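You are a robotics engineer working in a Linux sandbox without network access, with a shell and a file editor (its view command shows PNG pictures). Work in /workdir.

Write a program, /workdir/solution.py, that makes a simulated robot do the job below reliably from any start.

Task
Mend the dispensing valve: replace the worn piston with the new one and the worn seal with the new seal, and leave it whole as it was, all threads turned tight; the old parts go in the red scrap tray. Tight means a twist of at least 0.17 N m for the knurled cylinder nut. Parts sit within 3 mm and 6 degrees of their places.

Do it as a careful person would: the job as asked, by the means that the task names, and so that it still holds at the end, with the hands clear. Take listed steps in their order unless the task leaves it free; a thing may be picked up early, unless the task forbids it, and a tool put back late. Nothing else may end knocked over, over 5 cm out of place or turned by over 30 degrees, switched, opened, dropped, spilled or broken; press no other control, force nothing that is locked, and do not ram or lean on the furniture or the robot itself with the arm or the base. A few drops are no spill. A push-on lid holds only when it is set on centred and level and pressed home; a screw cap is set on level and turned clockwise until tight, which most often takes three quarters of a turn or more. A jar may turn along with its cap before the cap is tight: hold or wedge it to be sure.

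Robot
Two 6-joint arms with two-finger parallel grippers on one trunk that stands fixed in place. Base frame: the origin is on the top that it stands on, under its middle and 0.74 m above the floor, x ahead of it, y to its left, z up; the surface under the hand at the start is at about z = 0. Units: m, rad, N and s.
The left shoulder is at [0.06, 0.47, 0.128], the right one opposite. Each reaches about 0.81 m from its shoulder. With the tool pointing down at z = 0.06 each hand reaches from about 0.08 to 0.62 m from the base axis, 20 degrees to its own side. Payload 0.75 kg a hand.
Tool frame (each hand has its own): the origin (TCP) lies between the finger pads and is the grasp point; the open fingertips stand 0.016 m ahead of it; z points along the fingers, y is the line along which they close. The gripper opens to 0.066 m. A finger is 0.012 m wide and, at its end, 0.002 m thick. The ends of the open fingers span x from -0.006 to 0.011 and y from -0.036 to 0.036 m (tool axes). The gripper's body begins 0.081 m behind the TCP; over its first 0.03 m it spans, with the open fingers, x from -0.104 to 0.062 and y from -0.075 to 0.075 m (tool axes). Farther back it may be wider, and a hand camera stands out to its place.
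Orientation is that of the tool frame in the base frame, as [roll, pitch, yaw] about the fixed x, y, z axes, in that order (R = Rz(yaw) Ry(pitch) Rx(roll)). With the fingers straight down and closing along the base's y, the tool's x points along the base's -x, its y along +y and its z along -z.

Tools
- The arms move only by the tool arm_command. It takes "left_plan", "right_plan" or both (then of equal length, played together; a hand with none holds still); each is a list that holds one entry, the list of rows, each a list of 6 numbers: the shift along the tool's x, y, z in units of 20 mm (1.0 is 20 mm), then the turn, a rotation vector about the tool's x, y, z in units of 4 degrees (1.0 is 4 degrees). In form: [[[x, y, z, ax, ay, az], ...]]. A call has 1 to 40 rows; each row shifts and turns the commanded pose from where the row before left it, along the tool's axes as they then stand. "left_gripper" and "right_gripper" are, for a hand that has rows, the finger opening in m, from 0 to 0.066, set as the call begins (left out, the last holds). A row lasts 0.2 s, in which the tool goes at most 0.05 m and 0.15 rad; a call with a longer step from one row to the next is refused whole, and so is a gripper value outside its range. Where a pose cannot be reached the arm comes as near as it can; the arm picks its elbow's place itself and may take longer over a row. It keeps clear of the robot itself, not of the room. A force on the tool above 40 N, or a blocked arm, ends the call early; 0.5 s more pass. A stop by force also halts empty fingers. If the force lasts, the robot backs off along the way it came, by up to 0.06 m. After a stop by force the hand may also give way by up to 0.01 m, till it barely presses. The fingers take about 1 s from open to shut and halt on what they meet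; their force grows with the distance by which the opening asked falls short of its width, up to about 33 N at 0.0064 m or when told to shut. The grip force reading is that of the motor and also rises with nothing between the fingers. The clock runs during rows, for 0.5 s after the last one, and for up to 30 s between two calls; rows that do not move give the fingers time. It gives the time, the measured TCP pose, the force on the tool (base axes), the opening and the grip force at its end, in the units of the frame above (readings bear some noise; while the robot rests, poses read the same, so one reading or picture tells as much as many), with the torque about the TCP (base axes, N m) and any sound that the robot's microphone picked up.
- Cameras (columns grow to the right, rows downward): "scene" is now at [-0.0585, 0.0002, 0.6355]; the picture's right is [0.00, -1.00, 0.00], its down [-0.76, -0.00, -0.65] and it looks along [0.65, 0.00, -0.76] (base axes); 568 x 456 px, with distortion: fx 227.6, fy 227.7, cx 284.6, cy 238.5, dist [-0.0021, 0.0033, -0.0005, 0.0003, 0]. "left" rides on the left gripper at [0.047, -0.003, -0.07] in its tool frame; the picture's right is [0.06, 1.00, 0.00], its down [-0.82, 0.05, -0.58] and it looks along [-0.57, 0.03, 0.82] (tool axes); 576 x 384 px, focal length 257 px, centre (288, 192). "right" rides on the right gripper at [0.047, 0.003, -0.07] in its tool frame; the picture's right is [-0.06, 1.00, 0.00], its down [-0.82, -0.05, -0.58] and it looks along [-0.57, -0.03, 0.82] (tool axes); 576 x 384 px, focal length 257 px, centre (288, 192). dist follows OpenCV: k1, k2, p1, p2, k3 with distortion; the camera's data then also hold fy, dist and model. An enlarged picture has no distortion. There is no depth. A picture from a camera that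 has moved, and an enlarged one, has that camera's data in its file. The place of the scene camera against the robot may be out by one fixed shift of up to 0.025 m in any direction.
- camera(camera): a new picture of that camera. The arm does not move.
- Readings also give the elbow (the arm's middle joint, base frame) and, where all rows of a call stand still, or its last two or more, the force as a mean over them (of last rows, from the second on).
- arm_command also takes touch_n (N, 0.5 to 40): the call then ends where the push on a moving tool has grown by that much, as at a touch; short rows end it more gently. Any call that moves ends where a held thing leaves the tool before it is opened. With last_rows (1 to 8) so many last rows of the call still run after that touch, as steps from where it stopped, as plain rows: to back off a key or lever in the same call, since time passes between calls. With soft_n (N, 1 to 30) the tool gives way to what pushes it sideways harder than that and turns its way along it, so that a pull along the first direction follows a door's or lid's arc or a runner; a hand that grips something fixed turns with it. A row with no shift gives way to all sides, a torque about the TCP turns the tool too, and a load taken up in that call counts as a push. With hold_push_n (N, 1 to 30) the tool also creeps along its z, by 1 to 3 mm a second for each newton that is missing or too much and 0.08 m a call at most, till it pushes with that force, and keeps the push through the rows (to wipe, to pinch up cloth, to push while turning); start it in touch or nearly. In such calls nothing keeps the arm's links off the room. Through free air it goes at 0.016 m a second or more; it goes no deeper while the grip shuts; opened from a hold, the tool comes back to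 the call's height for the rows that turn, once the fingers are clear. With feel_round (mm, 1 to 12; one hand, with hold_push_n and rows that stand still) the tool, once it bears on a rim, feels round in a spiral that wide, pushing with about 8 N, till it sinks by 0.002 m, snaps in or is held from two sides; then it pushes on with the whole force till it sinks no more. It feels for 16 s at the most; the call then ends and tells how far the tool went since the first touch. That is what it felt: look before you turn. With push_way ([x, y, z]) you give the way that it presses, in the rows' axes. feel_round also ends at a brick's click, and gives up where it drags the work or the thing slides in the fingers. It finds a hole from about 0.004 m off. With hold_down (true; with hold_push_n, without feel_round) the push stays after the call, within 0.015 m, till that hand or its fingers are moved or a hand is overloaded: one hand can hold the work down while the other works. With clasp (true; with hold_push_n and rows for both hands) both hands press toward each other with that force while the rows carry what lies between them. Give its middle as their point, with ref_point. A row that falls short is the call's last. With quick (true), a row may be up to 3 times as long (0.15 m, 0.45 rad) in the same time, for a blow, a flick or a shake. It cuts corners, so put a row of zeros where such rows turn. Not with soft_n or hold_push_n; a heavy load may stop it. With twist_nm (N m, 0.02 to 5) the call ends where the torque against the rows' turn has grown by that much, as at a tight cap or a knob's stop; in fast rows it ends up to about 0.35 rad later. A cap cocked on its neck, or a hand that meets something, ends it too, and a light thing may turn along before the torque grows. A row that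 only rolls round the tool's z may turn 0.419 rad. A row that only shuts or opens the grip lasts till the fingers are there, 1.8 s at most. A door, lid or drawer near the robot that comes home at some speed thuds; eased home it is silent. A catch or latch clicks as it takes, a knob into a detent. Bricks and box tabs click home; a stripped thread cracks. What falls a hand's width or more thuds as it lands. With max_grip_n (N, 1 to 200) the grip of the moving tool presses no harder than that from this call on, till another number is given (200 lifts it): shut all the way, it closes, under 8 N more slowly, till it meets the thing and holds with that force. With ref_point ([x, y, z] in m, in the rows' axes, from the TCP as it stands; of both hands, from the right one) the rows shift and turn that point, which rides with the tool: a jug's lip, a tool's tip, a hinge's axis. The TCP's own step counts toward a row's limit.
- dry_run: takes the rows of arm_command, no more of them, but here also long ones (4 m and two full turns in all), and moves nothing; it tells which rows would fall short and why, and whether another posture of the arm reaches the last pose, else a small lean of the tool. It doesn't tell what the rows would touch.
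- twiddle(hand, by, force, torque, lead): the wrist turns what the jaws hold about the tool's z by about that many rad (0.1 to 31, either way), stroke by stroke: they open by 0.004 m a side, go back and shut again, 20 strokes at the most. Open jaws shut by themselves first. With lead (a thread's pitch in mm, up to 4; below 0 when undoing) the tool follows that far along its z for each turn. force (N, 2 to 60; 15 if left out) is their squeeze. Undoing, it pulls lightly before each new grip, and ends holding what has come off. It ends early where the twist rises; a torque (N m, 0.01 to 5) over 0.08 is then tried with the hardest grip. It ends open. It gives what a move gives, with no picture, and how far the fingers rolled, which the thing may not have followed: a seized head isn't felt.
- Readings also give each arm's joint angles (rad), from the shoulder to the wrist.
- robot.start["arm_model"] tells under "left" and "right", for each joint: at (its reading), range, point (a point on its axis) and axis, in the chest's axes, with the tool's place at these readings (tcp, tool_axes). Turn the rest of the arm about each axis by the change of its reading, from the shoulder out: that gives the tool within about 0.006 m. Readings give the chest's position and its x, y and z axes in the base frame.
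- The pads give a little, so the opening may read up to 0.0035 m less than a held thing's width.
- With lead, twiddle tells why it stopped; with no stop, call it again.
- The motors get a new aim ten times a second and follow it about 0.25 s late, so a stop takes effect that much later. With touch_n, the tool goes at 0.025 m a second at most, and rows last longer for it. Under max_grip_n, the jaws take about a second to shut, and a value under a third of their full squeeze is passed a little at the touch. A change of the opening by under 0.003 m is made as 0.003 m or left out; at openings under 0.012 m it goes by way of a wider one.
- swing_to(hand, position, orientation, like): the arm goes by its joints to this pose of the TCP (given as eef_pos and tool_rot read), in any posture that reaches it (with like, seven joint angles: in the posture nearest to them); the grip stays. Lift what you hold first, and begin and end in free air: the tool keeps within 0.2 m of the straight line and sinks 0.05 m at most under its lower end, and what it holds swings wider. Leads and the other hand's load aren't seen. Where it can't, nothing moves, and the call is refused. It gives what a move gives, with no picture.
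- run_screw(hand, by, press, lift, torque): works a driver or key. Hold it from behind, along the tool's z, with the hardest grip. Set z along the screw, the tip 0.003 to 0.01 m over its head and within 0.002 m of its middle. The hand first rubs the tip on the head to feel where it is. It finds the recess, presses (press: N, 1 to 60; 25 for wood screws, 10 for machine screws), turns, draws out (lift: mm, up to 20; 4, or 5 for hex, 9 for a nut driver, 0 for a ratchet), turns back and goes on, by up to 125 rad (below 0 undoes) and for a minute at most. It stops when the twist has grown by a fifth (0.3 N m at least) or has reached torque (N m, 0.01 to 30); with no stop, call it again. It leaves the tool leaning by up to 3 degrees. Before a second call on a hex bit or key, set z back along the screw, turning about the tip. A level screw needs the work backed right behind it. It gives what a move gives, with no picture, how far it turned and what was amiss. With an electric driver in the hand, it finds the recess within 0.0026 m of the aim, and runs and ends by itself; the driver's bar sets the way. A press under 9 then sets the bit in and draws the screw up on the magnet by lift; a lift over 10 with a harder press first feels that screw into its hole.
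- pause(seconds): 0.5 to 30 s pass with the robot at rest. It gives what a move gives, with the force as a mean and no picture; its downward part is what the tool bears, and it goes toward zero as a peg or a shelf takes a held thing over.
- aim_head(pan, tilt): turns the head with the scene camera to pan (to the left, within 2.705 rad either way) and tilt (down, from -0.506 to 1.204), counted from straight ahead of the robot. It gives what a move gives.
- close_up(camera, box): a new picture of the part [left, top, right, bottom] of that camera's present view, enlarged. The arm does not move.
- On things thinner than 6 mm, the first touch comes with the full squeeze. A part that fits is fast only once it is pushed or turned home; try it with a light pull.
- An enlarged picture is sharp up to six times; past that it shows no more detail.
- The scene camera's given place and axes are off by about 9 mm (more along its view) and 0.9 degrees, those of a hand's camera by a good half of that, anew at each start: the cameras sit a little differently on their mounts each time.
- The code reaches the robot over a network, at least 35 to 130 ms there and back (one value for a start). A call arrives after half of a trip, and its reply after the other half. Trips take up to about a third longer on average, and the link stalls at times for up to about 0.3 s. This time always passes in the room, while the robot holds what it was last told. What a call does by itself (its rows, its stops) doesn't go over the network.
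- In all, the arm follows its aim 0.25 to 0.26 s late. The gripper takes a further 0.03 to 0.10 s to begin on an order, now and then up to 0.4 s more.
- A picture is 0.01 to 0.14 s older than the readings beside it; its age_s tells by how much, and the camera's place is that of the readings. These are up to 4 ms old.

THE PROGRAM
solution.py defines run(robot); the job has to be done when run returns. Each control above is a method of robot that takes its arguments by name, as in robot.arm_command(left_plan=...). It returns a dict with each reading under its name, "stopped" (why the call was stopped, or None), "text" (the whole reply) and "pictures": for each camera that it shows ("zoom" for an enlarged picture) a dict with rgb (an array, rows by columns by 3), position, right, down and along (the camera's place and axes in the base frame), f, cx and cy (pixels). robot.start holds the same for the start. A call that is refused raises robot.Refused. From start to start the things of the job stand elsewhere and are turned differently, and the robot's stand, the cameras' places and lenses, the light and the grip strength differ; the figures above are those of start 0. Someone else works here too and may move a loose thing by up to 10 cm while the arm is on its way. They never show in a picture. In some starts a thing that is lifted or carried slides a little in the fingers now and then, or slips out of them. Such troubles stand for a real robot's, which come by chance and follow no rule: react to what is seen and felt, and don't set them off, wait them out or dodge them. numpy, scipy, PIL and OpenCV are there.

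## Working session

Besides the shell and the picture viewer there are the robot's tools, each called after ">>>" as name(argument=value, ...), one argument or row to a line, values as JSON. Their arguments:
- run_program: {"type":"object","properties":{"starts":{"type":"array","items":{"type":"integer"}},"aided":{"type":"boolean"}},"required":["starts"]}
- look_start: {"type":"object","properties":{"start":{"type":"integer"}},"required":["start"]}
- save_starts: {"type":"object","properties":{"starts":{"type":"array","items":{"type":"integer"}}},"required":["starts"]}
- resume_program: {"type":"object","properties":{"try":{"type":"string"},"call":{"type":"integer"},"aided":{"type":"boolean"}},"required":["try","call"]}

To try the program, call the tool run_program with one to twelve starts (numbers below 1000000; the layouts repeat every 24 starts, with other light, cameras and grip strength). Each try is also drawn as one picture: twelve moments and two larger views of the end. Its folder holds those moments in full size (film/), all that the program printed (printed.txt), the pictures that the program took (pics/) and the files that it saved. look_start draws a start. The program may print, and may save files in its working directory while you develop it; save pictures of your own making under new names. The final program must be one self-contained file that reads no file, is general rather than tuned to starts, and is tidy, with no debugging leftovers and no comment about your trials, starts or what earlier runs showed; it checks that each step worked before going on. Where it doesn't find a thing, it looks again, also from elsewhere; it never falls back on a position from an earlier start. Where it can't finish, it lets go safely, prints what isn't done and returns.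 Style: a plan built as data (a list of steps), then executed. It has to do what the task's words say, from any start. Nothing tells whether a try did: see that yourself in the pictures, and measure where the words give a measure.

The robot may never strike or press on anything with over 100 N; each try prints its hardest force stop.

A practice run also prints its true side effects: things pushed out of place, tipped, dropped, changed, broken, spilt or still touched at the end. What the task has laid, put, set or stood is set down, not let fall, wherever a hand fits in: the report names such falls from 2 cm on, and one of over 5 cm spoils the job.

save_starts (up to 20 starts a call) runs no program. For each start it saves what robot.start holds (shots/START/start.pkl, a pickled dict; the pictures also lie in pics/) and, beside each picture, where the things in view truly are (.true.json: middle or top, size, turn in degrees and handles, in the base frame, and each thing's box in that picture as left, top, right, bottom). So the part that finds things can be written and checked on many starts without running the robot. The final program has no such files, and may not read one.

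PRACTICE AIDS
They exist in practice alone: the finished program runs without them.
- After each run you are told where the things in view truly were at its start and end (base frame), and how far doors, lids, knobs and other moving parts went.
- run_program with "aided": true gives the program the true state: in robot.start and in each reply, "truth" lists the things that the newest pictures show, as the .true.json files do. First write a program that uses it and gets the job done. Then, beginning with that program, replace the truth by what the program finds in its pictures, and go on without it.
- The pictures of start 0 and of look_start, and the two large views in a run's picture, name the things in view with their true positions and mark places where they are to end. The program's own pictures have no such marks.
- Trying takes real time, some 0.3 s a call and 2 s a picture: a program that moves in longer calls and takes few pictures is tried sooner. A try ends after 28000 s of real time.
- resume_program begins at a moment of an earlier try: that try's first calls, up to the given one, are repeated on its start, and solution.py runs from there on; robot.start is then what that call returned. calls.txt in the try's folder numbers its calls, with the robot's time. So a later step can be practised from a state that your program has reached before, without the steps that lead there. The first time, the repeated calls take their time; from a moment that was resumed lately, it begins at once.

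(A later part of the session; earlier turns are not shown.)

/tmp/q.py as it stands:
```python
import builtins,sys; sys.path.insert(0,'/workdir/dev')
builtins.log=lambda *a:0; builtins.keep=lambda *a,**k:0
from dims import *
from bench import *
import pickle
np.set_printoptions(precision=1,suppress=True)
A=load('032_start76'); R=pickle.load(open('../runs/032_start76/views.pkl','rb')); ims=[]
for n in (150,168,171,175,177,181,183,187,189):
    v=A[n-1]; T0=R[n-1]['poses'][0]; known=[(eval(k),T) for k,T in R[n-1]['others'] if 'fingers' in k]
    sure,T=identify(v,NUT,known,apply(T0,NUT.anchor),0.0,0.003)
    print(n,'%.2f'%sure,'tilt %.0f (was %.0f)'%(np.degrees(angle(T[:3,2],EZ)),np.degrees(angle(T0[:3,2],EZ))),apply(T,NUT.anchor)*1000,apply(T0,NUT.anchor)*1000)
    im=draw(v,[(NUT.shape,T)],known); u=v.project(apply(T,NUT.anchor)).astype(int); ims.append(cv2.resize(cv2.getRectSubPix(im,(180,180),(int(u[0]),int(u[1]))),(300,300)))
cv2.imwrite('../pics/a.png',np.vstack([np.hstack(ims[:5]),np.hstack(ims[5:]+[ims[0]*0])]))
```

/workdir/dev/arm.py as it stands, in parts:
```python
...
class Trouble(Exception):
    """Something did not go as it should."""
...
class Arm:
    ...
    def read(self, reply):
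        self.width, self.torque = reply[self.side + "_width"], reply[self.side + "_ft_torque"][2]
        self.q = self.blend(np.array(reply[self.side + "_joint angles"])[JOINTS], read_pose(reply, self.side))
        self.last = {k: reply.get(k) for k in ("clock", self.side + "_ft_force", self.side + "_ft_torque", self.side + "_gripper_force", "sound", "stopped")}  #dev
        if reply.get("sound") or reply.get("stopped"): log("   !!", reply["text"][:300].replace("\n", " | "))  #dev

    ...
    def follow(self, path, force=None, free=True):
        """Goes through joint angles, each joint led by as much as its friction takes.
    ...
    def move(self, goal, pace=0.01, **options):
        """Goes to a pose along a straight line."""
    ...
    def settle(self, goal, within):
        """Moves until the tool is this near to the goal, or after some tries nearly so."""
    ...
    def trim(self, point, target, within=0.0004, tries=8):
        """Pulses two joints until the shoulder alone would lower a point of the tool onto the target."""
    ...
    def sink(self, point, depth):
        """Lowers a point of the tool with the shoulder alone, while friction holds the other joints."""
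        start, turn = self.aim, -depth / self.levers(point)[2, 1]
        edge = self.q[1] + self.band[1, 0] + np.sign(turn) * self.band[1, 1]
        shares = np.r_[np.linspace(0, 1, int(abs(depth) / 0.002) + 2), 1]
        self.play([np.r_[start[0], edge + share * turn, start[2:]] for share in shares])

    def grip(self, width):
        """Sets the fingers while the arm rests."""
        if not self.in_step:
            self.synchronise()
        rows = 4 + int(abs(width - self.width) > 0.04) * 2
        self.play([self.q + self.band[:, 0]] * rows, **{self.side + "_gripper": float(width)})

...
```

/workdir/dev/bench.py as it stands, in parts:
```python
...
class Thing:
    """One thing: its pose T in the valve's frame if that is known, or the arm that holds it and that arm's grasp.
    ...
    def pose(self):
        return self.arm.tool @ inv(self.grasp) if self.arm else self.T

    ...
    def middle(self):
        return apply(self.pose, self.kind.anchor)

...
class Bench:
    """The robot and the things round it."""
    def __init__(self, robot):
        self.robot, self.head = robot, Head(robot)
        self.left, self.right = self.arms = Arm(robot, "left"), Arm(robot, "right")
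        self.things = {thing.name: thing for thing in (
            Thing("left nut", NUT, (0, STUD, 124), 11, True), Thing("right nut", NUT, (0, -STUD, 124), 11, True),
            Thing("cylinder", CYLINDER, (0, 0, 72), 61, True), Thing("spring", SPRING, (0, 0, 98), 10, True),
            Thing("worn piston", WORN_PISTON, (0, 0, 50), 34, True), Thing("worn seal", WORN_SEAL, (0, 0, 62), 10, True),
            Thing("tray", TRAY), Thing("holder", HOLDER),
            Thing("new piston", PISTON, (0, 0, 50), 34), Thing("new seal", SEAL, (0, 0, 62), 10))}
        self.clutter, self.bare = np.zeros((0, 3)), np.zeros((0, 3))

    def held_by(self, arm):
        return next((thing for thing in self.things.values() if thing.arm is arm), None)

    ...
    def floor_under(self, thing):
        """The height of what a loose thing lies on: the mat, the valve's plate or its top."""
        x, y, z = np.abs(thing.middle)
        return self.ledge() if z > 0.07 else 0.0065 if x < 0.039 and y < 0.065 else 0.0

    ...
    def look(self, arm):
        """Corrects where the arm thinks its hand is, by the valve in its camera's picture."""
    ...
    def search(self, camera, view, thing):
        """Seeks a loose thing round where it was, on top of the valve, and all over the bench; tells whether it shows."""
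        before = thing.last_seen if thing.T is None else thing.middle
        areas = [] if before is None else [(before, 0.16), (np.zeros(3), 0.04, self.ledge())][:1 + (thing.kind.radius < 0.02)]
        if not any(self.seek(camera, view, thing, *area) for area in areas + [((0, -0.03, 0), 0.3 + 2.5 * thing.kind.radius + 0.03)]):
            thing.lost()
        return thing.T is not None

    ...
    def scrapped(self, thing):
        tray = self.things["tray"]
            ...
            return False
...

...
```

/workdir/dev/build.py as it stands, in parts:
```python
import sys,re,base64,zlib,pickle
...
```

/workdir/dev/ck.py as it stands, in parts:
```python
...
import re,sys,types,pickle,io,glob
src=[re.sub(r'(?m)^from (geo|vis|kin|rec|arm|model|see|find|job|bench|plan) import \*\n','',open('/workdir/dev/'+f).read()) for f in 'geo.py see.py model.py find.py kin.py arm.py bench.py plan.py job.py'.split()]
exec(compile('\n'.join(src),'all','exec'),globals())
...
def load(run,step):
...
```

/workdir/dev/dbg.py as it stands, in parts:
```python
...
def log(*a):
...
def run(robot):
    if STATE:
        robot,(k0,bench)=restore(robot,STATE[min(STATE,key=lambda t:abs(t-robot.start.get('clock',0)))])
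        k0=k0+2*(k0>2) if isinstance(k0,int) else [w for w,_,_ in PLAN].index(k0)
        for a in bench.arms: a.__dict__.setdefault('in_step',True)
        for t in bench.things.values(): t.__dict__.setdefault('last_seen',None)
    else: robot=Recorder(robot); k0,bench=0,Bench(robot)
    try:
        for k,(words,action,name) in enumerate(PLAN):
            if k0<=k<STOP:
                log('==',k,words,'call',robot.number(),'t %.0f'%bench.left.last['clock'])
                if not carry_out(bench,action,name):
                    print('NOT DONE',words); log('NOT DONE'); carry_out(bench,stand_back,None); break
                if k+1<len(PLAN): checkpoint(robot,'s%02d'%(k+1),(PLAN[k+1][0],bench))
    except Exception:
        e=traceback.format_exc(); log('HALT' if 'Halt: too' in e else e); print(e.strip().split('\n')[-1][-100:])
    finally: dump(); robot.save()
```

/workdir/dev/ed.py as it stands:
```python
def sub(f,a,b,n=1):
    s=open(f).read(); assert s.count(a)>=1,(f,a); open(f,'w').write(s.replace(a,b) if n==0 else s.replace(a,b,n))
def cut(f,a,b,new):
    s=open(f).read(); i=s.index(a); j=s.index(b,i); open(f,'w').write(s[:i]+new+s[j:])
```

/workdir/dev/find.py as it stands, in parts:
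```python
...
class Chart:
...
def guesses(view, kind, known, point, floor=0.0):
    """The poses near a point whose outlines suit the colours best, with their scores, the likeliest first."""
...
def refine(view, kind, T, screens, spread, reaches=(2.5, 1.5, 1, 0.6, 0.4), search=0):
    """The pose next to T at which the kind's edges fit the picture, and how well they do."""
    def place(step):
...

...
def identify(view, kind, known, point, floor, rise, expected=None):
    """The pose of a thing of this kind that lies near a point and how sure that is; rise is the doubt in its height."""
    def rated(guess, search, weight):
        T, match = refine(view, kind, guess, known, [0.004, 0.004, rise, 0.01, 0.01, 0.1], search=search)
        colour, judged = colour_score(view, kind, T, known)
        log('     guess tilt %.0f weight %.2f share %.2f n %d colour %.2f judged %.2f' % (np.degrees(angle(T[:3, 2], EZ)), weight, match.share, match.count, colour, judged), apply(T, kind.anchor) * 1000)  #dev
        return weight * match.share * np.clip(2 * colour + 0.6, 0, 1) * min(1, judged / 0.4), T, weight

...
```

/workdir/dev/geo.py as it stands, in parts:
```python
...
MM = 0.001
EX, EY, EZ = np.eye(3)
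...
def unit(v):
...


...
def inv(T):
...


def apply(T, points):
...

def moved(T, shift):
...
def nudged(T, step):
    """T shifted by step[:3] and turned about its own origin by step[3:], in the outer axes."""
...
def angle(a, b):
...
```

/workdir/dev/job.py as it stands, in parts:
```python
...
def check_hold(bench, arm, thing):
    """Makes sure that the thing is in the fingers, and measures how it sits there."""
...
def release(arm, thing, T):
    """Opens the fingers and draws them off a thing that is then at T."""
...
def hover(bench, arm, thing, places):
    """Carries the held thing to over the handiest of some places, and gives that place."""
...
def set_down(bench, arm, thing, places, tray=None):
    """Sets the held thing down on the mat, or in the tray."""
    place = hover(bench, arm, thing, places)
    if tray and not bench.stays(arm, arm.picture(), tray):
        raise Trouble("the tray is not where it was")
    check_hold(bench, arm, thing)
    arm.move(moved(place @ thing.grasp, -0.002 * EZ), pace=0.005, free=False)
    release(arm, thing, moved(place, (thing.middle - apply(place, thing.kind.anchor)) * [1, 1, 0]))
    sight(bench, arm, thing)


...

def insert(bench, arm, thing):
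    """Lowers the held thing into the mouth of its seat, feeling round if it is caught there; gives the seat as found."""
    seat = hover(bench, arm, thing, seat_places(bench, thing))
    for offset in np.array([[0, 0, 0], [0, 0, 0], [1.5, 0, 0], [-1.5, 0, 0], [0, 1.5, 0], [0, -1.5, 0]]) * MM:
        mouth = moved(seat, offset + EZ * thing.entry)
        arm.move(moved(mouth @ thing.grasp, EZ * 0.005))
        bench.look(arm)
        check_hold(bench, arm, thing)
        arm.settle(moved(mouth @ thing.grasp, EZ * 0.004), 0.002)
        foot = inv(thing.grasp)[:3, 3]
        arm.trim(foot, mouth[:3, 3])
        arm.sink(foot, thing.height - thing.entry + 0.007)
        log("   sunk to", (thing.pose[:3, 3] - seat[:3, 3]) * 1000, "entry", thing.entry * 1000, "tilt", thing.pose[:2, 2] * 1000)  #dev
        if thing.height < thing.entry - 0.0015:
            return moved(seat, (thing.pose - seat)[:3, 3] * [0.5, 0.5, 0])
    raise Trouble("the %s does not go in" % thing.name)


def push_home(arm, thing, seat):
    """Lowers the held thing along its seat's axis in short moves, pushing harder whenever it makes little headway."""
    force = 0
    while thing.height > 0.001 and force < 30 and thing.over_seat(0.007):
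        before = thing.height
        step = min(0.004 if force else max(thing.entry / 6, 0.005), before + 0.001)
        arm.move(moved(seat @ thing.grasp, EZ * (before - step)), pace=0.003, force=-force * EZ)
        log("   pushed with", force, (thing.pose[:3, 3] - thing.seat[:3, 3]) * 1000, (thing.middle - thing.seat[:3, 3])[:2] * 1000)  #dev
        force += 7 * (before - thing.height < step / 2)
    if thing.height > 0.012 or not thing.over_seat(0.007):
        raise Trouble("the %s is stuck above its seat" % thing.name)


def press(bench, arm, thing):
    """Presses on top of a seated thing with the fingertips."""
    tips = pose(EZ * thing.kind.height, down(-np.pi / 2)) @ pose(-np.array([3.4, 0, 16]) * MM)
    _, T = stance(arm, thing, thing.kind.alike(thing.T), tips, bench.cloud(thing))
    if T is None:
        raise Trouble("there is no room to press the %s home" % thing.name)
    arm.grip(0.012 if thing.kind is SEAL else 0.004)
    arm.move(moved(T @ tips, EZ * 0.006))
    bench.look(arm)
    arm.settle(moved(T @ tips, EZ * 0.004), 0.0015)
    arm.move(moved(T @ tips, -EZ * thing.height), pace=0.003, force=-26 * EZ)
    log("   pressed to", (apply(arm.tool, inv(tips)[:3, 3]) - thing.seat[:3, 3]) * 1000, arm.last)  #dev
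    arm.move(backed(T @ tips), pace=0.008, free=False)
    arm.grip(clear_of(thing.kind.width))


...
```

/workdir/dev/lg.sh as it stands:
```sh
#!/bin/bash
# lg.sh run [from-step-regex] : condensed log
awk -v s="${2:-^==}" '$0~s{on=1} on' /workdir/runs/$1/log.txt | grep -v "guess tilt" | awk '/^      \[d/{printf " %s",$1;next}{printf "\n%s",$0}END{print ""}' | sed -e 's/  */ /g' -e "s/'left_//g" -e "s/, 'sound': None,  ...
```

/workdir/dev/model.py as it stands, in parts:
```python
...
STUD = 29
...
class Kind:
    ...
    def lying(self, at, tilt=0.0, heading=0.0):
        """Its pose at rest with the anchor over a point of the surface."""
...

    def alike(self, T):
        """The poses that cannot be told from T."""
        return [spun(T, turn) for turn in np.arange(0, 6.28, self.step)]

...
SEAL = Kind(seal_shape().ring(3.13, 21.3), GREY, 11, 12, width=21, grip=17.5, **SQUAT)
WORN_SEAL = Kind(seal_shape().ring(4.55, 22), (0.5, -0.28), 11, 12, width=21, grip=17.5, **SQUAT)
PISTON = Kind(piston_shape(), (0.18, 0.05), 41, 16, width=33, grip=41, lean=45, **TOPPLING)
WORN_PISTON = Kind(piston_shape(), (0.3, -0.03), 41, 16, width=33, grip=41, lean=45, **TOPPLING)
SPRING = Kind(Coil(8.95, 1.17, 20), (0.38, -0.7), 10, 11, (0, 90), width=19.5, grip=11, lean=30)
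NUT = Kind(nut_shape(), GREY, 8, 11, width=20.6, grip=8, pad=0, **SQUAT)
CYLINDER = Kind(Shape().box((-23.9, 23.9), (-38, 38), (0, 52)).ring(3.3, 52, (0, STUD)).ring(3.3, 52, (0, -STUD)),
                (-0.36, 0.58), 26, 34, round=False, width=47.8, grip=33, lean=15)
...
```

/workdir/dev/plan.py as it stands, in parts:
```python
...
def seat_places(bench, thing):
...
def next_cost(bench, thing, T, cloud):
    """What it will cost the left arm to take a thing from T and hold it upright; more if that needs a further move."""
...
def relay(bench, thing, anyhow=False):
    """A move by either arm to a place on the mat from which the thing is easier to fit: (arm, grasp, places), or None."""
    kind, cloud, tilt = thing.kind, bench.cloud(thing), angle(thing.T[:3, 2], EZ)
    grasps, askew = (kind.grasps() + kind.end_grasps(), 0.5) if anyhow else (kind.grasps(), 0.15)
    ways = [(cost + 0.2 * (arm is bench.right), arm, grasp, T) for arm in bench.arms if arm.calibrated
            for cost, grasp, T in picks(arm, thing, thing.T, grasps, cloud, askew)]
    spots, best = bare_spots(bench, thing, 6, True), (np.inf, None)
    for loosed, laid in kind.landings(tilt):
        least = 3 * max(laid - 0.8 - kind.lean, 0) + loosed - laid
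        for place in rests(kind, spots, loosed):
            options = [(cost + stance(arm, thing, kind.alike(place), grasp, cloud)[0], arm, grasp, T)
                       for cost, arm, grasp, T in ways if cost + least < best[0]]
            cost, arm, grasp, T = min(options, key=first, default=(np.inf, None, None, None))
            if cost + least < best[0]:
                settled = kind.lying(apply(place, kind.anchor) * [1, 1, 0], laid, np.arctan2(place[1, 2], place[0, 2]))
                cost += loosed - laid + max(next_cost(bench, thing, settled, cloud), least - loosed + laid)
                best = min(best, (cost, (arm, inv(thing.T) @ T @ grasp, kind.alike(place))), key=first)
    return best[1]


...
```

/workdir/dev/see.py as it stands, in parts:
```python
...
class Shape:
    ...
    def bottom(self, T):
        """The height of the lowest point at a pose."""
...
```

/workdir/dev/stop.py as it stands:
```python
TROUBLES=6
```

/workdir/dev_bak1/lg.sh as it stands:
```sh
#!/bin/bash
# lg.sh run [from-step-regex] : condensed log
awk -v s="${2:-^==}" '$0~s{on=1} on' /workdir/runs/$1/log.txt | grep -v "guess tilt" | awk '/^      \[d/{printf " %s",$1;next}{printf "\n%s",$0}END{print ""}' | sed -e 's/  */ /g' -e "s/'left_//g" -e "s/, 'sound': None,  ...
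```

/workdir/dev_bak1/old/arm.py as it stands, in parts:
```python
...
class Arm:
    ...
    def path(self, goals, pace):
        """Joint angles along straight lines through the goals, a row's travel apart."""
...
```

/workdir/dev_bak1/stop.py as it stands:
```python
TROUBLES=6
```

```bash
cd /workdir/dev; sed -i 's/for n in (150,168,171,175,177,181,183,187,189)/builtins.log=print\nfor n in (181,189)/; /cv2.imwrite/d' /tmp/q.py; cat >> /tmp/q.py <<'E'
    print([(round(s,2),round(np.degrees(angle(g[:3,2],EZ)))) for s,g in guesses(v,NUT,known,apply(T0,NUT.anchor))])
cv2.imwrite('../pics/a.png',np.hstack(ims))
E
python3 /tmp/q.py; sed -n '/^def fit/,$p' see.py
```

```text
     guess tilt 0 weight 1.00 share 0.57 n 171 colour 0.96 judged 1.00 [-158.5   31.7    2.6]
     guess tilt 180 weight 1.00 share 0.58 n 137 colour 0.96 judged 1.00 [-158.5   31.7    3. ]
     guess tilt 90 weight 1.00 share 0.25 n 187 colour 0.86 judged 1.00 [-158.7   28.9    9.8]
     guess tilt 90 weight 1.00 share 0.25 n 179 colour 0.86 judged 1.00 [-157.4   29.2    9.4]
     guess tilt 91 weight 1.00 share 0.22 n 193 colour 0.82 judged 1.00 [-157.4   26.9    7.5]
     guess tilt 90 weight 1.00 share 0.23 n 197 colour 0.82 judged 1.00 [-159.3   26.9    8.8]
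     guess tilt 90 weight 1.00 share 0.28 n 190 colour 0.86 judged 1.00 [-159.4   29.1    9.1]
     guess tilt 90 weight 1.00 share 0.27 n 186 colour 0.88 judged 1.00 [-156.9   29.6    7.3]
     guess tilt 90 weight 1.00 share 0.23 n 198 colour 0.81 judged 1.00 [-155.7   27.7   10.6]
     guess tilt 90 weight 1.00 share 0.24 n 199 colour 0.83 judged 1.00 [-160.8   27.4    8.5]
     guess tilt 90 weight 1.00 share 0.20 n 167 colour 0.89 judged 1.00 [-159.9   29.6    7.9]
     guess tilt 90 weight 1.00 share 0.24 n 199 colour 0.82 judged 1.00 [-155.1   28.2    7.8]
181 0.58 tilt 180 (was 180) [-158.5   31.7    3. ] [-158.5   31.7    3.1]
[(np.float32(1.11), 0), (np.float32(1.09), 180), (np.float32(0.84), 90), (np.float32(0.83), 90), (np.float32(0.82), 90), (np.float32(0.82), 90), (np.float32(0.81), 90), (np.float32(0.81), 90), (np.float32(0.81), 90), (np.float32(0.8), 90), (np.float32(0.79), 90), (np.float32(0.79), 90)]
     guess tilt 90 weight 1.00 share 0.59 n 191 colour 0.93 judged 1.00 [-131.7  -55.     3.7]
     guess tilt 90 weight 1.00 share 0.44 n 198 colour 0.72 judged 1.00 [-128.3  -55.2   10.3]
     guess tilt 90 weight 1.00 share 0.43 n 156 colour 0.58 judged 1.00 [-128.6  -56.6   10.7]
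     guess tilt 90 weight 1.00 share 0.37 n 193 colour 0.70 judged 1.00 [-133.5  -57.5    7.4]
     guess tilt 90 weight 1.00 share 0.42 n 159 colour 0.78 judged 1.00 [-132.2  -54.2    8.4]
     guess tilt 90 weight 1.00 share 0.35 n 161 colour 0.73 judged 1.00 [-131.2  -53.1    9.9]
     guess tilt 0 weight 1.00 share 0.37 n 175 colour 0.61 judged 1.00 [-131.1  -57.1    5.1]
     guess tilt 180 weight 1.00 share 0.37 n 138 colour 0.61 judged 1.00 [-129.6  -56.2    3.2]
     guess tilt 90 weight 1.00 share 0.28 n 195 colour 0.45 judged 1.00 [-130.8  -61.4    9. ]
     guess tilt 90 weight 1.00 share 0.27 n 195 colour 0.43 judged 1.00 [-125.6  -58.     9.4]
     guess tilt 90 weight 1.00 share 0.32 n 157 colour 0.59 judged 1.00 [-126.9  -53.9    7.3]
     guess tilt 90 weight 1.00 share 0.37 n 171 colour 0.48 judged 1.00 [-128.   -57.     9.5]
     guess tilt 91 weight 1.00 share 0.56 n 190 colour 0.91 judged 1.00 [-132.8  -55.2    2. ]
     guess tilt 91 weight 1.00 share 0.61 n 191 colour 0.94 judged 1.00 [-131.8  -54.8    2.8]
189 0.61 tilt 91 (was 91) [-131.8  -54.8    2.8] [-131.1  -53.9   -1.6]
[(np.float32(0.9), 90), (np.float32(0.83), 90), (np.float32(0.83), 90), (np.float32(0.82), 90), (np.float32(0.81), 90), (np.float32(0.8), 90), (np.float32(0.79), 0), (np.float32(0.79), 180), (np.float32(0.76), 90), (np.float32(0.74), 90), (np.float32(0.73), 90), (np.float32(0.72), 90)]
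def fit(sights, spread, reaches, search=0):
    """Adjusts some numbers, from zero, until modelled edges lie on those in the pictures.

    Each sight is (view, shape, place, screens): place(numbers) is the shape's pose in the frame of the view, and
    screens are (shape, pose) of what may hide it. Spread is how far each number may be out. Reaches and the first,
    rough search are lengths at the thing.
    """
    prior = np.diag(1 / np.asarray(spread, float) ** 2)
    x, steps = np.zeros(len(prior)), np.eye(len(prior)) * 1e-6
    for stage, reach in enumerate([search] * bool(search) + list(reaches)):
        targets = []
        for view, shape, place, screens in sights:
            T = place(x)
            points, ways = view.outline(shape, T, screens)
            if len(points) < 4:
                continue
            pixels, normals = view.normals(apply(T, points), ways @ T[:3, :3].T)
            scale = view.f / np.linalg.norm(apply(T, points.mean(0)) - view.T[:3, 3])
            span = max(reach * scale, 1.5)
            if search and stage == 0:
                shift = view.best_shift(pixels, normals, span)[0]
                offsets, weights = normals @ shift, np.full(len(points), 0.3)
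            else:
                offsets, weights = view.edges(pixels, normals, span)
            targets.append((view, place, points, pixels + offsets[:, None] * normals, normals, weights, span, scale))
        if not targets:
            return Match(x, 0.0, 0, 0 * prior)

        def misses(numbers):
            return np.concatenate([np.sum((view.project(apply(place(numbers), points)) - goal) * normals, 1)
                                   for view, place, points, goal, normals, *_ in targets])

        weights, spans, scales = (np.concatenate([np.broadcast_to(t[k], len(t[2])) for t in targets]) for k in (5, 6, 7))
        miss = misses(x)
        J = np.stack([misses(x + step) - miss for step in steps], 1) / 1e-6
        for _ in range(5):
            trust = weights / (1 + (4 * miss / spans) ** 2) / np.maximum(spans / 2, 1) ** 2
            information = J.T @ (trust[:, None] * J)
            x = x - np.linalg.solve(information + prior, J.T @ (trust * miss) + prior @ x)
            miss = misses(x)
    found = (weights > 0) & (np.abs(miss) < np.maximum(0.7, 0.25 * MM * scales))
    return Match(x, found.mean(), len(miss), information)


def register(view, things, screens=(), search=0, spread=(0.004, 0.03), reaches=(2.5, 1.5, 1, 0.6, 0.4)):
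    """Moves the view's camera to where the things, which stand at known poses, fit its picture."""
    start = view.T

    def sight(k):
        shape, T = things[k]
        return view, shape, lambda x: start @ inv(nudged(start, x)) @ T, [*things[:k], *things[k + 1:], *screens]

    match = fit([sight(k) for k in range(len(things))], np.repeat(spread, 3), np.array(reaches) * MM, search)
    view.T = nudged(start, match.numbers)
    return match
```

```bash
cd /workdir/dev; cat > /tmp/q.py <<'E'
import builtins,sys,re,glob,pickle; sys.path.insert(0,'/workdir/dev')
from model import *
import collections
KN={'new piston':PISTON,'new seal':SEAL,'worn piston':WORN_PISTON,'worn seal':WORN_SEAL,'left nut':NUT,'right nut':NUT,'spring':SPRING,'cylinder':CYLINDER}
D=collections.defaultdict(list)
for run in sorted(glob.glob('../runs/03[12]*')):
    L=open(run+'/log.txt').read().split('\n'); R=pickle.load(open(run+'/views.pkl','rb'))
    for a,b in zip(L,L[1:]):
        m=re.match(r'\s+sight (.*?) sure (\S+)',a)
        if m and float(m[2])>.5:
            d=R[int(b.strip()[2:5])-1]; k=KN[m[1]]
            D[m[1].split()[-1]+(' worn' if 'worn' in m[1] else '')].append(k.shape.bottom(d['poses'][0])*1000)
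for k,v in D.items(): print(k,np.round(sorted(v),1).tolist())
E
python3 /tmp/q.py
```

```text
nut [-14.6, -12.6, -3.7, -2.9, -2.4, -1.9, -1.4, -1.3, -0.7, -0.6, -0.6, -0.6, -0.5, -0.5, -0.3, -0.3, -0.3, -0.2, -0.2, -0.2, -0.2, -0.1, -0.1, -0.1, -0.0, 0.0, 0.1, 0.1, 0.1, 0.1, 0.1, 0.1, 0.2, 0.2, 0.3, 0.3, 0.4, 0.4, 0.4, 0.4, 0.5, 0.6, 0.6, 0.6, 0.7, 0.7, 0.8, 1.0, 1.2, 1.2, 1.3, 2.2, 2.5, 3.5]
cylinder [-2.5, -1.6, -1.3, -1.1, -1.0, -0.0, 0.1, 0.1, 0.2, 0.2, 0.2, 0.3, 0.5, 0.6, 0.9, 0.9, 1.3, 1.3, 1.9]
spring [-1.7, -1.4, -1.2, -1.0, -0.9, -0.9, -0.9, -0.8, -0.7, -0.6, -0.6, -0.5, -0.3, -0.2, 0.1, 0.3, 0.4, 0.5, 0.5]
piston worn [1.3, 2.6, 3.3, 3.5, 3.8, 4.3, 4.4, 4.5, 5.2, 6.0]
seal worn [0.4, 1.1, 2.1, 3.0, 3.0, 3.1, 3.2, 3.4, 4.0, 4.1]
seal [-1.9, -1.8, -1.3, -1.1, -1.1, -1.1, -1.0, -1.0, -1.0, -0.9, -0.9, -0.5, -0.4, -0.4, -0.4, -0.2, -0.1, -0.0, 0.0, 0.5, 0.9]
piston [-4.0, -2.7, -1.4, -1.1, -0.3, -0.1, -0.1, -0.0, 0.1, 0.2, 0.3, 0.3, 0.5, 0.5, 0.6, 0.9, 0.9, 1.0, 1.2]
```

```bash
cd /workdir/dev; cp find.py /tmp/find_old.py; cat > /tmp/e.py <<'E'
import sys; sys.path.insert(0,'/workdir/dev')
from ed import *
sub('find.py','''        T, match = refine(view, kind, guess, known, [0.004, 0.004, rise, 0.01, 0.01, 0.1], search=search)
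''','''        T, _ = refine(view, kind, guess, known, [0.004, 0.004, 0.0001, 0.01, 0.01, 0.1], (2.5, 1.5, 1), search)
        T, match = refine(view, kind, T, known, [0.004, 0.004, rise, 0.01, 0.01, 0.1], (0.8, 0.6, 0.4))
''')
sub('bench.py','''        """The height of what a loose thing lies on: the mat, the valve's plate or its top."""''','''        """The height of what a loose thing lies on: the mat, the tray, the valve's plate or its top."""''')
sub('bench.py','''0.0065 if x < 0.039 and y < 0.065 else 0.0''','''0.0065 if x < 0.039 and y < 0.065 else 0.004 * self.scrapped(thing)''')
E
python3 /tmp/e.py; cat > t29.py <<'E'
"""regression of identify (no expectation) on saved sight views: python3 t29.py word runs..."""
import builtins,re,sys,time
builtins.log=lambda *a:0; builtins.keep=lambda *a,**k:0
from dims import *
from bench import *
KN={'new piston':PISTON,'new seal':SEAL,'worn piston':WORN_PISTON,'worn seal':WORN_SEAL,'left nut':NUT,'right nut':NUT,'spring':SPRING,'cylinder':CYLINDER}
for run in sys.argv[2:]:
    A=load(run); L=open(f'../runs/{run}/log.txt').read().split('\n')
    for a,b in zip(L,L[1:]):
        m=re.match(r'\s+sight (.*?) sure (\S+)',a)
        if m and re.search(sys.argv[1],m[1]) and float(m[2])>0:
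            n=int(b.strip()[2:5]); v=A[n-1]; k=KN[m[1]]; T0=v.info['poses'][0]; known=[(eval(s),T) for s,T in v.info['others']]
            at=apply(T0,k.anchor); fl=0.004*('worn' in m[1])
            sure,T=identify(v,k,known,at,fl,0.003)
            print('%d:%.2f/%s t%.0f/%.0f z%.1f/%.1f'%(n,sure,m[2],np.degrees(angle(T[:3,2],EZ)),np.degrees(angle(T0[:3,2],EZ)),k.shape.bottom(T)*1000,k.shape.bottom(T0)*1000),end=' | ')
    print()
E
python3 t29.py nut 032_start76; python3 t29.py 'piston|cyl|spring|seal' 031_start51 031_start53 032_start82
```

```text
31:0.86/1.10 t0/0 z1.3/1.2 | 46:0.85/1.08 t0/0 z-1.3/-1.3 | 130:0.85/1.09 t0/0 z-1.3/-1.4 | 150:0.83/1.06 t0/0 z0.4/0.4 | 171:0.68/0.70 t89/90 z0.1/0.1 | 175:0.63/0.71 t89/90 z-1.5/-0.7 | 177:0.87/0.94 t90/90 z3.4/3.5 | 181:0.58/1.00 t1/180 z-5.2/-1.9 | 183:0.83/1.07 t0/180 z-0.3/-2.9 | 187:0.89/0.90 t90/90 z1.2/1.2 | 189:0.53/0.75 t90/91 z-0.7/-12.6 | 192:0.75/0.68 t91/92 z0.7/-14.6 | 200:0.89/1.16 t90/90 z0.5/0.6 | 204:0.87/0.93 t0/180 z0.2/-3.7 | 206:0.83/1.16 t0/180 z0.8/-2.4 | 210:0.87/0.95 t90/105 z1.4/2.2 | 212:0.54/0.59 t89/90 z2.5/2.5 | 
57:0.92/1.19 t0/0 z0.2/0.2 | 65:0.92/1.19 t0/0 z-0.7/-0.6 | 75:0.77/0.84 t66/66 z5.1/5.2 | 84:0.93/1.20 t0/0 z4.1/4.1 | 86:0.91/1.21 t0/0 z-0.4/-0.4 | 90:0.90/1.19 t0/0 z-1.0/-1.0 | 92:0.97/1.25 t0/0 z-1.8/-1.8 | 103:0.85/0.15 t0/0 z0.7/-1.1 | 106:0.86/1.12 t0/0 z0.4/0.5 | 114:0.93/1.22 t1/1 z-1.2/-1.2 | 122:0.91/1.19 t0/0 z0.5/0.5 | 
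54:0.90/1.18 t0/0 z-1.6/-1.6 | 62:0.94/1.20 t1/0 z-0.5/-0.5 | 72:0.79/0.78 t66/66 z4.5/4.5 | 81:0.91/1.20 t1/1 z3.5/3.4 | 83:0.92/1.16 t0/0 z-1.8/-1.9 | 88:0.92/1.18 t1/0 z-0.8/-0.9 | 90:0.91/1.15 t0/1 z-0.8/-0.9 | 109:0.78/1.01 t136/136 z0.0/0.2 | 113:0.66/0.73 t91/91 z0.3/0.5 | 115:0.81/0.88 t90/90 z-1.5/-1.4 | 119:0.76/1.02 t66/66 z-2.8/-2.7 | 121:0.72/0.93 t66/66 z-4.0/-4.0 | 132:0.93/1.21 t1/1 z-0.7/-0.7 | 140:0.89/1.16 t0/0 z-1.2/-1.3 | 
73:0.84/1.10 t0/0 z0.2/0.2 | 81:0.94/1.23 t0/0 z-0.8/-0.8 | 91:0.81/1.03 t66/66 z3.3/3.3 | 100:0.89/1.14 t0/0 z3.2/3.2 | 102:0.93/1.20 t0/0 z-1.1/-1.1 | 119:0.81/0.43 t0/1 z0.7/-1.4 | 122:0.88/1.15 t0/0 z-0.1/-0.1 | 130:0.93/1.22 t0/0 z-0.9/-0.9 | 138:0.90/1.13 t0/0 z0.7/0.9 | 
```

```bash
cd /workdir/dev; W=120 ./lg.sh 031_start53 '^== 14' | grep -v "move t\|trimmed" | head -24
```

```text
== 14 screw the right nut tight call 497 t 961 [d156]
 tray amiss 0 of 16434
 travel t 967 miss [-0.87 -2.04 -4.91 8.83 7.16 1.36] q [ 1.1 0.05 2.11 -0.09 0.97 -0.51]
 sight right nut sure 1.10 [1.68 0.65 0.86] [d157]
 measure right nut share 0.85 n 332 [ 0.32 -0.13 0.32 -1.21 -0.46 -0. ] [d158]
 measure right nut share 0.95 n 244 [ 0.53 -0.24 -0.87 0.14 2.67 0.01] [d159]
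 travel t 982 miss [-0.09 1.51 -1.05 6.39 4.01 -4.63] q [ 1.12 0.57 0.97 -0.09 1.58 -0.23]
 look share 0.86 n 83 [-0.23 0.41 -0.47 1.54 2.04 0.91] [d160]
 measure right nut share 0.94 n 246 [ -0.05 0.11 0.46 -12.28 6.01 -0.03] [d161]
 sunk to [-0.2 1.02 8.69] entry 9.000000000000002 tilt [ 9.31 -8.18]
 look share 0.82 n 88 [ 0.07 -0.06 0.09 0.64 1.25 1.83] [d162]
 measure right nut share 0.97 n 245 [ -0.1 -0.09 -0.14 -15.58 6.09 0.08] [d163]
 sunk to [ 0.24 -0.35 8.51] entry 9.000000000000002 tilt [ 2.94 -7.19]
 look share 0.82 n 88 [ 0.14 -0.09 -0.16 1.76 0.9 0.95] [d164]
 measure right nut share 0.95 n 252 [ -0.2 0.98 -0. -13.58 7.85 0.02] [d165]
 sunk to [ 2.16 -1.46 11.34] entry 9.000000000000002 tilt [-0.51 2.04]
 look share 0.92 n 86 [-0.11 -0.02 0.35 3.25 -0.71 4.55] [d166]
 measure right nut share 0.96 n 250 [ 0.03 -0.04 -0.02 -0.43 6.68 0.04] [d167]
 sunk to [ 0.02 -0.02 8.73] entry 9.000000000000002 tilt [ 2.77 -4.56]
 look share 0.76 n 89 [ 0.07 -0.21 0.04 0.61 0.74 -0.86] [d168]
 measure right nut share 0.95 n 254 [ -0.12 0.62 -0.02 -11.8 9.17 -0.06] [d169]
 sunk to [-0.1 1.43 8.81] entry 9.000000000000002 tilt [ 0.89 -12.48]
 look share 0.93 n 89 [ 0. -0.1 0.28 1.71 -0.8 3.44] [d170]
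```

```bash
cd /workdir/dev; cat > /tmp/e.py <<'E'
import sys; sys.path.insert(0,'/workdir/dev')
from ed import *
cut('job.py','def insert(','def push_home(','''def insert(bench, arm, thing):
    """Lowers the held thing into the mouth of its seat and gives that seat as found.

    Where it seems caught, it is set on the rim on purpose to learn the rim's height, and then tried round the middle.
    """
    seat, rim = hover(bench, arm, thing, seat_places(bench, thing)), thing.entry
    for attempt, (x, y) in enumerate([(0, 0), (0, 0), (4.5, 0), (0, 0), (1.5, 0), (-1.5, 0), (0, 1.5), (0, -1.5)]):
        mouth = seat @ pose([x * MM, y * MM, thing.entry])
        arm.move(moved(mouth @ thing.grasp, EZ * 0.006))
        if attempt < 2:
            bench.look(arm)
            check_hold(bench, arm, thing)
        arm.settle(moved(mouth @ thing.grasp, EZ * 0.005), 0.002)
        foot = inv(thing.grasp)[:3, 3]
        arm.trim(foot, mouth[:3, 3])
        arm.sink(foot, thing.height - thing.entry + 0.006)
        log("   sunk to", (thing.pose[:3, 3] - seat[:3, 3]) * 1000, "rim %.1f" % (rim * 1000), "tilt", thing.pose[:2, 2] * 1000)  #dev
        if x > 3:
            rim = max(rim, thing.height)
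        elif thing.height < rim - 0.0015:
            return moved(seat, (thing.pose - seat)[:3, 3] * [0.5, 0.5, 0])
    raise Trouble("the %s does not go in" % thing.name)


''')
sub('bench.py','124), 11, True), Thing("right nut", NUT, (0, -STUD, 124), 11, True)','124), 9.3, True), Thing("right nut", NUT, (0, -STUD, 124), 9.3, True)')
sub('job.py','force=-26 * EZ','force=-21 * EZ')
sub('model.py','''    def alike(self, T):''','''    def settled(self, T):
        """The pose at which it comes to rest when it is let go at T, on a level floor."""
        tilt = angle(T[:3, 2], EZ)
        back = (tilt - self.tilts[self.tilts < tilt + 0.1].max()) * unit(np.cross(T[:3, 2], EZ))
        rest = nudged(T @ pose(self.anchor), np.r_[0, 0, 0, back]) @ pose(-self.anchor)
        return moved(rest, EZ * (self.shape.bottom(T) - self.shape.bottom(rest)))

    def alike(self, T):''')
sub('plan.py','''                settled = kind.lying(apply(place, kind.anchor) * [1, 1, 0], laid, np.arctan2(place[1, 2], place[0, 2]))
                cost += loosed - laid + max(next_cost(bench, thing, settled, cloud), least - loosed + laid)''',
'''                cost += loosed - laid + max(next_cost(bench, thing, kind.settled(place), cloud), least - loosed + laid)''')
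sub('job.py','''    release(arm, thing, moved(place, (thing.middle - apply(place, thing.kind.anchor)) * [1, 1, 0]))''',
'''    release(arm, thing, moved(thing.kind.settled(place), (thing.middle - apply(place, thing.kind.anchor)) * [1, 1, 0]))''')
E
python3 /tmp/e.py; grep -h "sunk to" ../runs/03[12]*/log.txt | sed -e 's/[][]/ /g' | awk '{printf "%s:%s ", $7+0, $5}' | tr ' ' '\n' | sort -t: -k1,1n -k2,2n | tr '\n' ' '
```

```text
9:5.87 9:6.31 9:6.44 9:6.65 9:6.82 9:7.05 9:7.5 9:8.51 9:8.69 9:8.73 9:8.81 9:10.94 9:11.34 10:2.62 10:3.13 10:4.65 10:4.83 10:5.82 10:5.86 10:6.1 10:6.91 10:6.93 10:7.03 10:7.21 10:7.31 10:7.46 10:7.61 10:7.65 10:7.65 10:8.31 10:8.43 10:8.53 10:8.56 11:6.32 11:6.83 11:6.85 11:6.86 11:7.03 11:7.11 11:7.42 11:9.39 34:26.68 34:26.81 34:27.59 34:28.18 34:28.19 34:28.66 34:28.97 34:29.06 34:31. 34:32.64 61:52.6 61:52.9 61:52.93 61:54.1 61:54.78 61:58.57 61:58.59 61:58.84 61:59.13 61:59.81 61:60.01 61:60.56 61:61.03 61:61.12 61:62.47 
```

```bash
cd /workdir/dev; cat > /tmp/e.py <<'E'
import sys; sys.path.insert(0,'/workdir/dev')
from ed import *
sub('dbg.py',"""        for t in bench.things.values(): t.__dict__.setdefault('last_seen',None)
""","""        for t in bench.things.values():
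            t.__dict__.setdefault('last_seen',None); t.__dict__.setdefault('planned',None)
            if t.kind is NUT: t.entry=Bench(robot).things[t.name].entry
""")
sub('dbg.py',"STOP=99\n","""STOP=99
DROP={}
_route=route
def route(bench,arm,goal):
    # practice only: lets a carried thing fall part way along its route
    path=_route(bench,arm,goal); held=bench.held_by(arm)
    if held and DROP.get(held.name):
        share=DROP[held.name].pop(0)
        if share is not None:
            k=max(1,int(len(path)*share)); arm.follow(path[:k]); log('  !! INDUCED DROP',held.name,held.middle*1000)
            arm.grip(min(arm.width+0.008,0.066)); arm.grip(0); return _route(bench,arm,goal)
    return path
""")
E
python3 /tmp/e.py; python3 build.py dbg.py stop.py --state ../runs/032_start76/ck_s15_*.pkl
```

```text
../runs/032_start76/ck_s15_542.pkl 542 950.5 s close_up
```

>>> resume_program(
  try="032_start76",
  call=542,
)

```text
start 76: the program ran to its end; ended at 1153 s after 139 calls; force stops 1, the hardest at 40 N; side effects: none; picture: runs/033_start76/film.png
truly, at the start (base frame, m): new seal middle [0.26, -0.095, 0.011], turned -114.0 degrees; new piston middle [0.229, -0.01, 0.029], turned 167.0 degrees; blue air cylinder middle [0.3, 0.05, 0.098], turned -90.0 degrees; knurled cylinder nut middle [0.3, 0.079, 0.131], turned -90.0 degrees; knurled cylinder nut middle [0.3, 0.021, 0.131], turned -90.0 degrees; scrap top [0.3, 0.315, 0.004], turned -90.0 degrees; piston holder middle [0.4, -0.085, 0.019], turned -90.0 degrees; red scrap tray middle [0.3, 0.315, 0.014], turned -90.0 degrees; blue valve coil middle [0.251, -0.323, 0.016], turned -90.0 degrees; black valve coil middle [0.343, -0.323, 0.016], turned -90.0 degrees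; valve leaflet middle [0.599, 0.104, 0.133], turned -93.0 degrees; black valve coil middle [0.251, -0.385, 0.016], turned -90.0 degrees; blue valve coil middle [0.343, -0.385, 0.016], turned -90.0 degrees; knurled coil nut middle [0.435, -0.35, 0.007], turned -90.0 degrees
truly, at the end (base frame, m): blue air cylinder middle [0.3, 0.049, 0.098], turned -90.0 degrees; knurled cylinder nut middle [0.3, 0.079, 0.131], turned 28.0 degrees; knurled cylinder nut middle [0.3, 0.021, 0.131], turned 11.0 degrees; worn piston middle [0.3, 0.3, 0.017], turned 47.0 degrees; worn seal middle [0.339, 0.312, 0.015], turned 0.0 degrees; scrap top [0.3, 0.315, 0.004], turned -90.0 degrees; black valve coil middle [0.251, -0.385, 0.016], turned -90.0 degrees; blue valve coil middle [0.343, -0.385, 0.016], turned -90.0 degrees; manifold bar middle [0.272, -0.6, 0.035], turned -90.0 degrees; blue valve coil middle [0.251, -0.323, 0.016], turned -90.0 degrees; knurled coil nut middle [0.435, -0.466, 0.007], turned -90.0 degrees; black valve coil middle [0.343, -0.323, 0.016], turned -90.0 degrees; knurled coil nut middle [0.435, -0.408, 0.007], turned -90.0 degrees; red scrap tray middle [0.3, 0.315, 0.014], turned -90.0 degrees; knurled coil nut middle [0.435, -0.35, 0.007], turned -90.0 degrees; valve island leaflet middle [0.609, -0.6, 0.133], turned -90.0 degrees
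```

```bash
cd /workdir/dev; W=130 ./lg.sh 033_start76 | grep -v "move t\|measure"
```

```text
== 15 screw the left nut tight call 542 t 950 [d001]
 tray amiss 0 of 16686
 travel t 959 miss [-0.51 0.48 -3.59 6.85 5.83 -1.82] q [ 1.13 0.11 2. 0.06 1.04 -0.17]
 sight left nut sure 1.08 [-0.6 0.01 -0.54] [d002]
 travel t 976 miss [ 2.39 1.25 -2.95 6.45 3.04 -0.98] q [ 1. 0.35 1.31 0.04 1.48 -0.04]
 look share 0.75 n 243 [ -0.3 1.4 0.13 -11.46 -2.38 -1.63] [d005]
 trimmed in 2 [ 0.28 -0.03]
 sunk to [ 0.1 -1.15 9.46] rim 9.3 tilt [-3.01 -6.74]
 look share 0.73 n 228 [ 0.17 0.27 -0.16 -1.94 1.34 -0.04] [d007]
 trimmed in 3 [0.32 0.04]
 sunk to [0.21 0.36 6.22] rim 9.3 tilt [ 10.93 -14.39]
 run down: height 5.8 twist 0.059
 run down: height 4.9 twist -0.011
 run down: height 4.0 twist 0.032
 run down: height 3.1 twist 0.046
 run down: height 2.1 twist 0.058
 wound to q6 -2.55 h 1.3 w 0.0202 g 33 off 1.4 27 [ 0.03 0.05 0.07 0.02 0.05 -0.01 -0.01 -0.02 0.04 0.05 0.07 -0. ] max 0.08
 wound to q6 -2.56 h 0.4 w 0.0202 g 33 off 1.4 27 [0.05 0. 0.01 0.02 0.06 0.01 0.02 0.05 0.07 0.05 0.05 0.02] max 0.08
 wound to q6 1.43 h 0.1 w 0.0202 g 33 off 2.0 12 [0.04 0.05 0.04 0.02 0.07 0.1 0.16 0.17 0.21 0.24 0.24 0.25] max 0.25
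 look share 0.66 n 368 [-0.48 -1.43 0.4 1.71 -3.98 3.21] [d016]
== 16 take the hands clear call 680 t 1148
```

```bash
cd /workdir/dev; python3 build.py dbg.py stop.py
```

```text
(no output)
```

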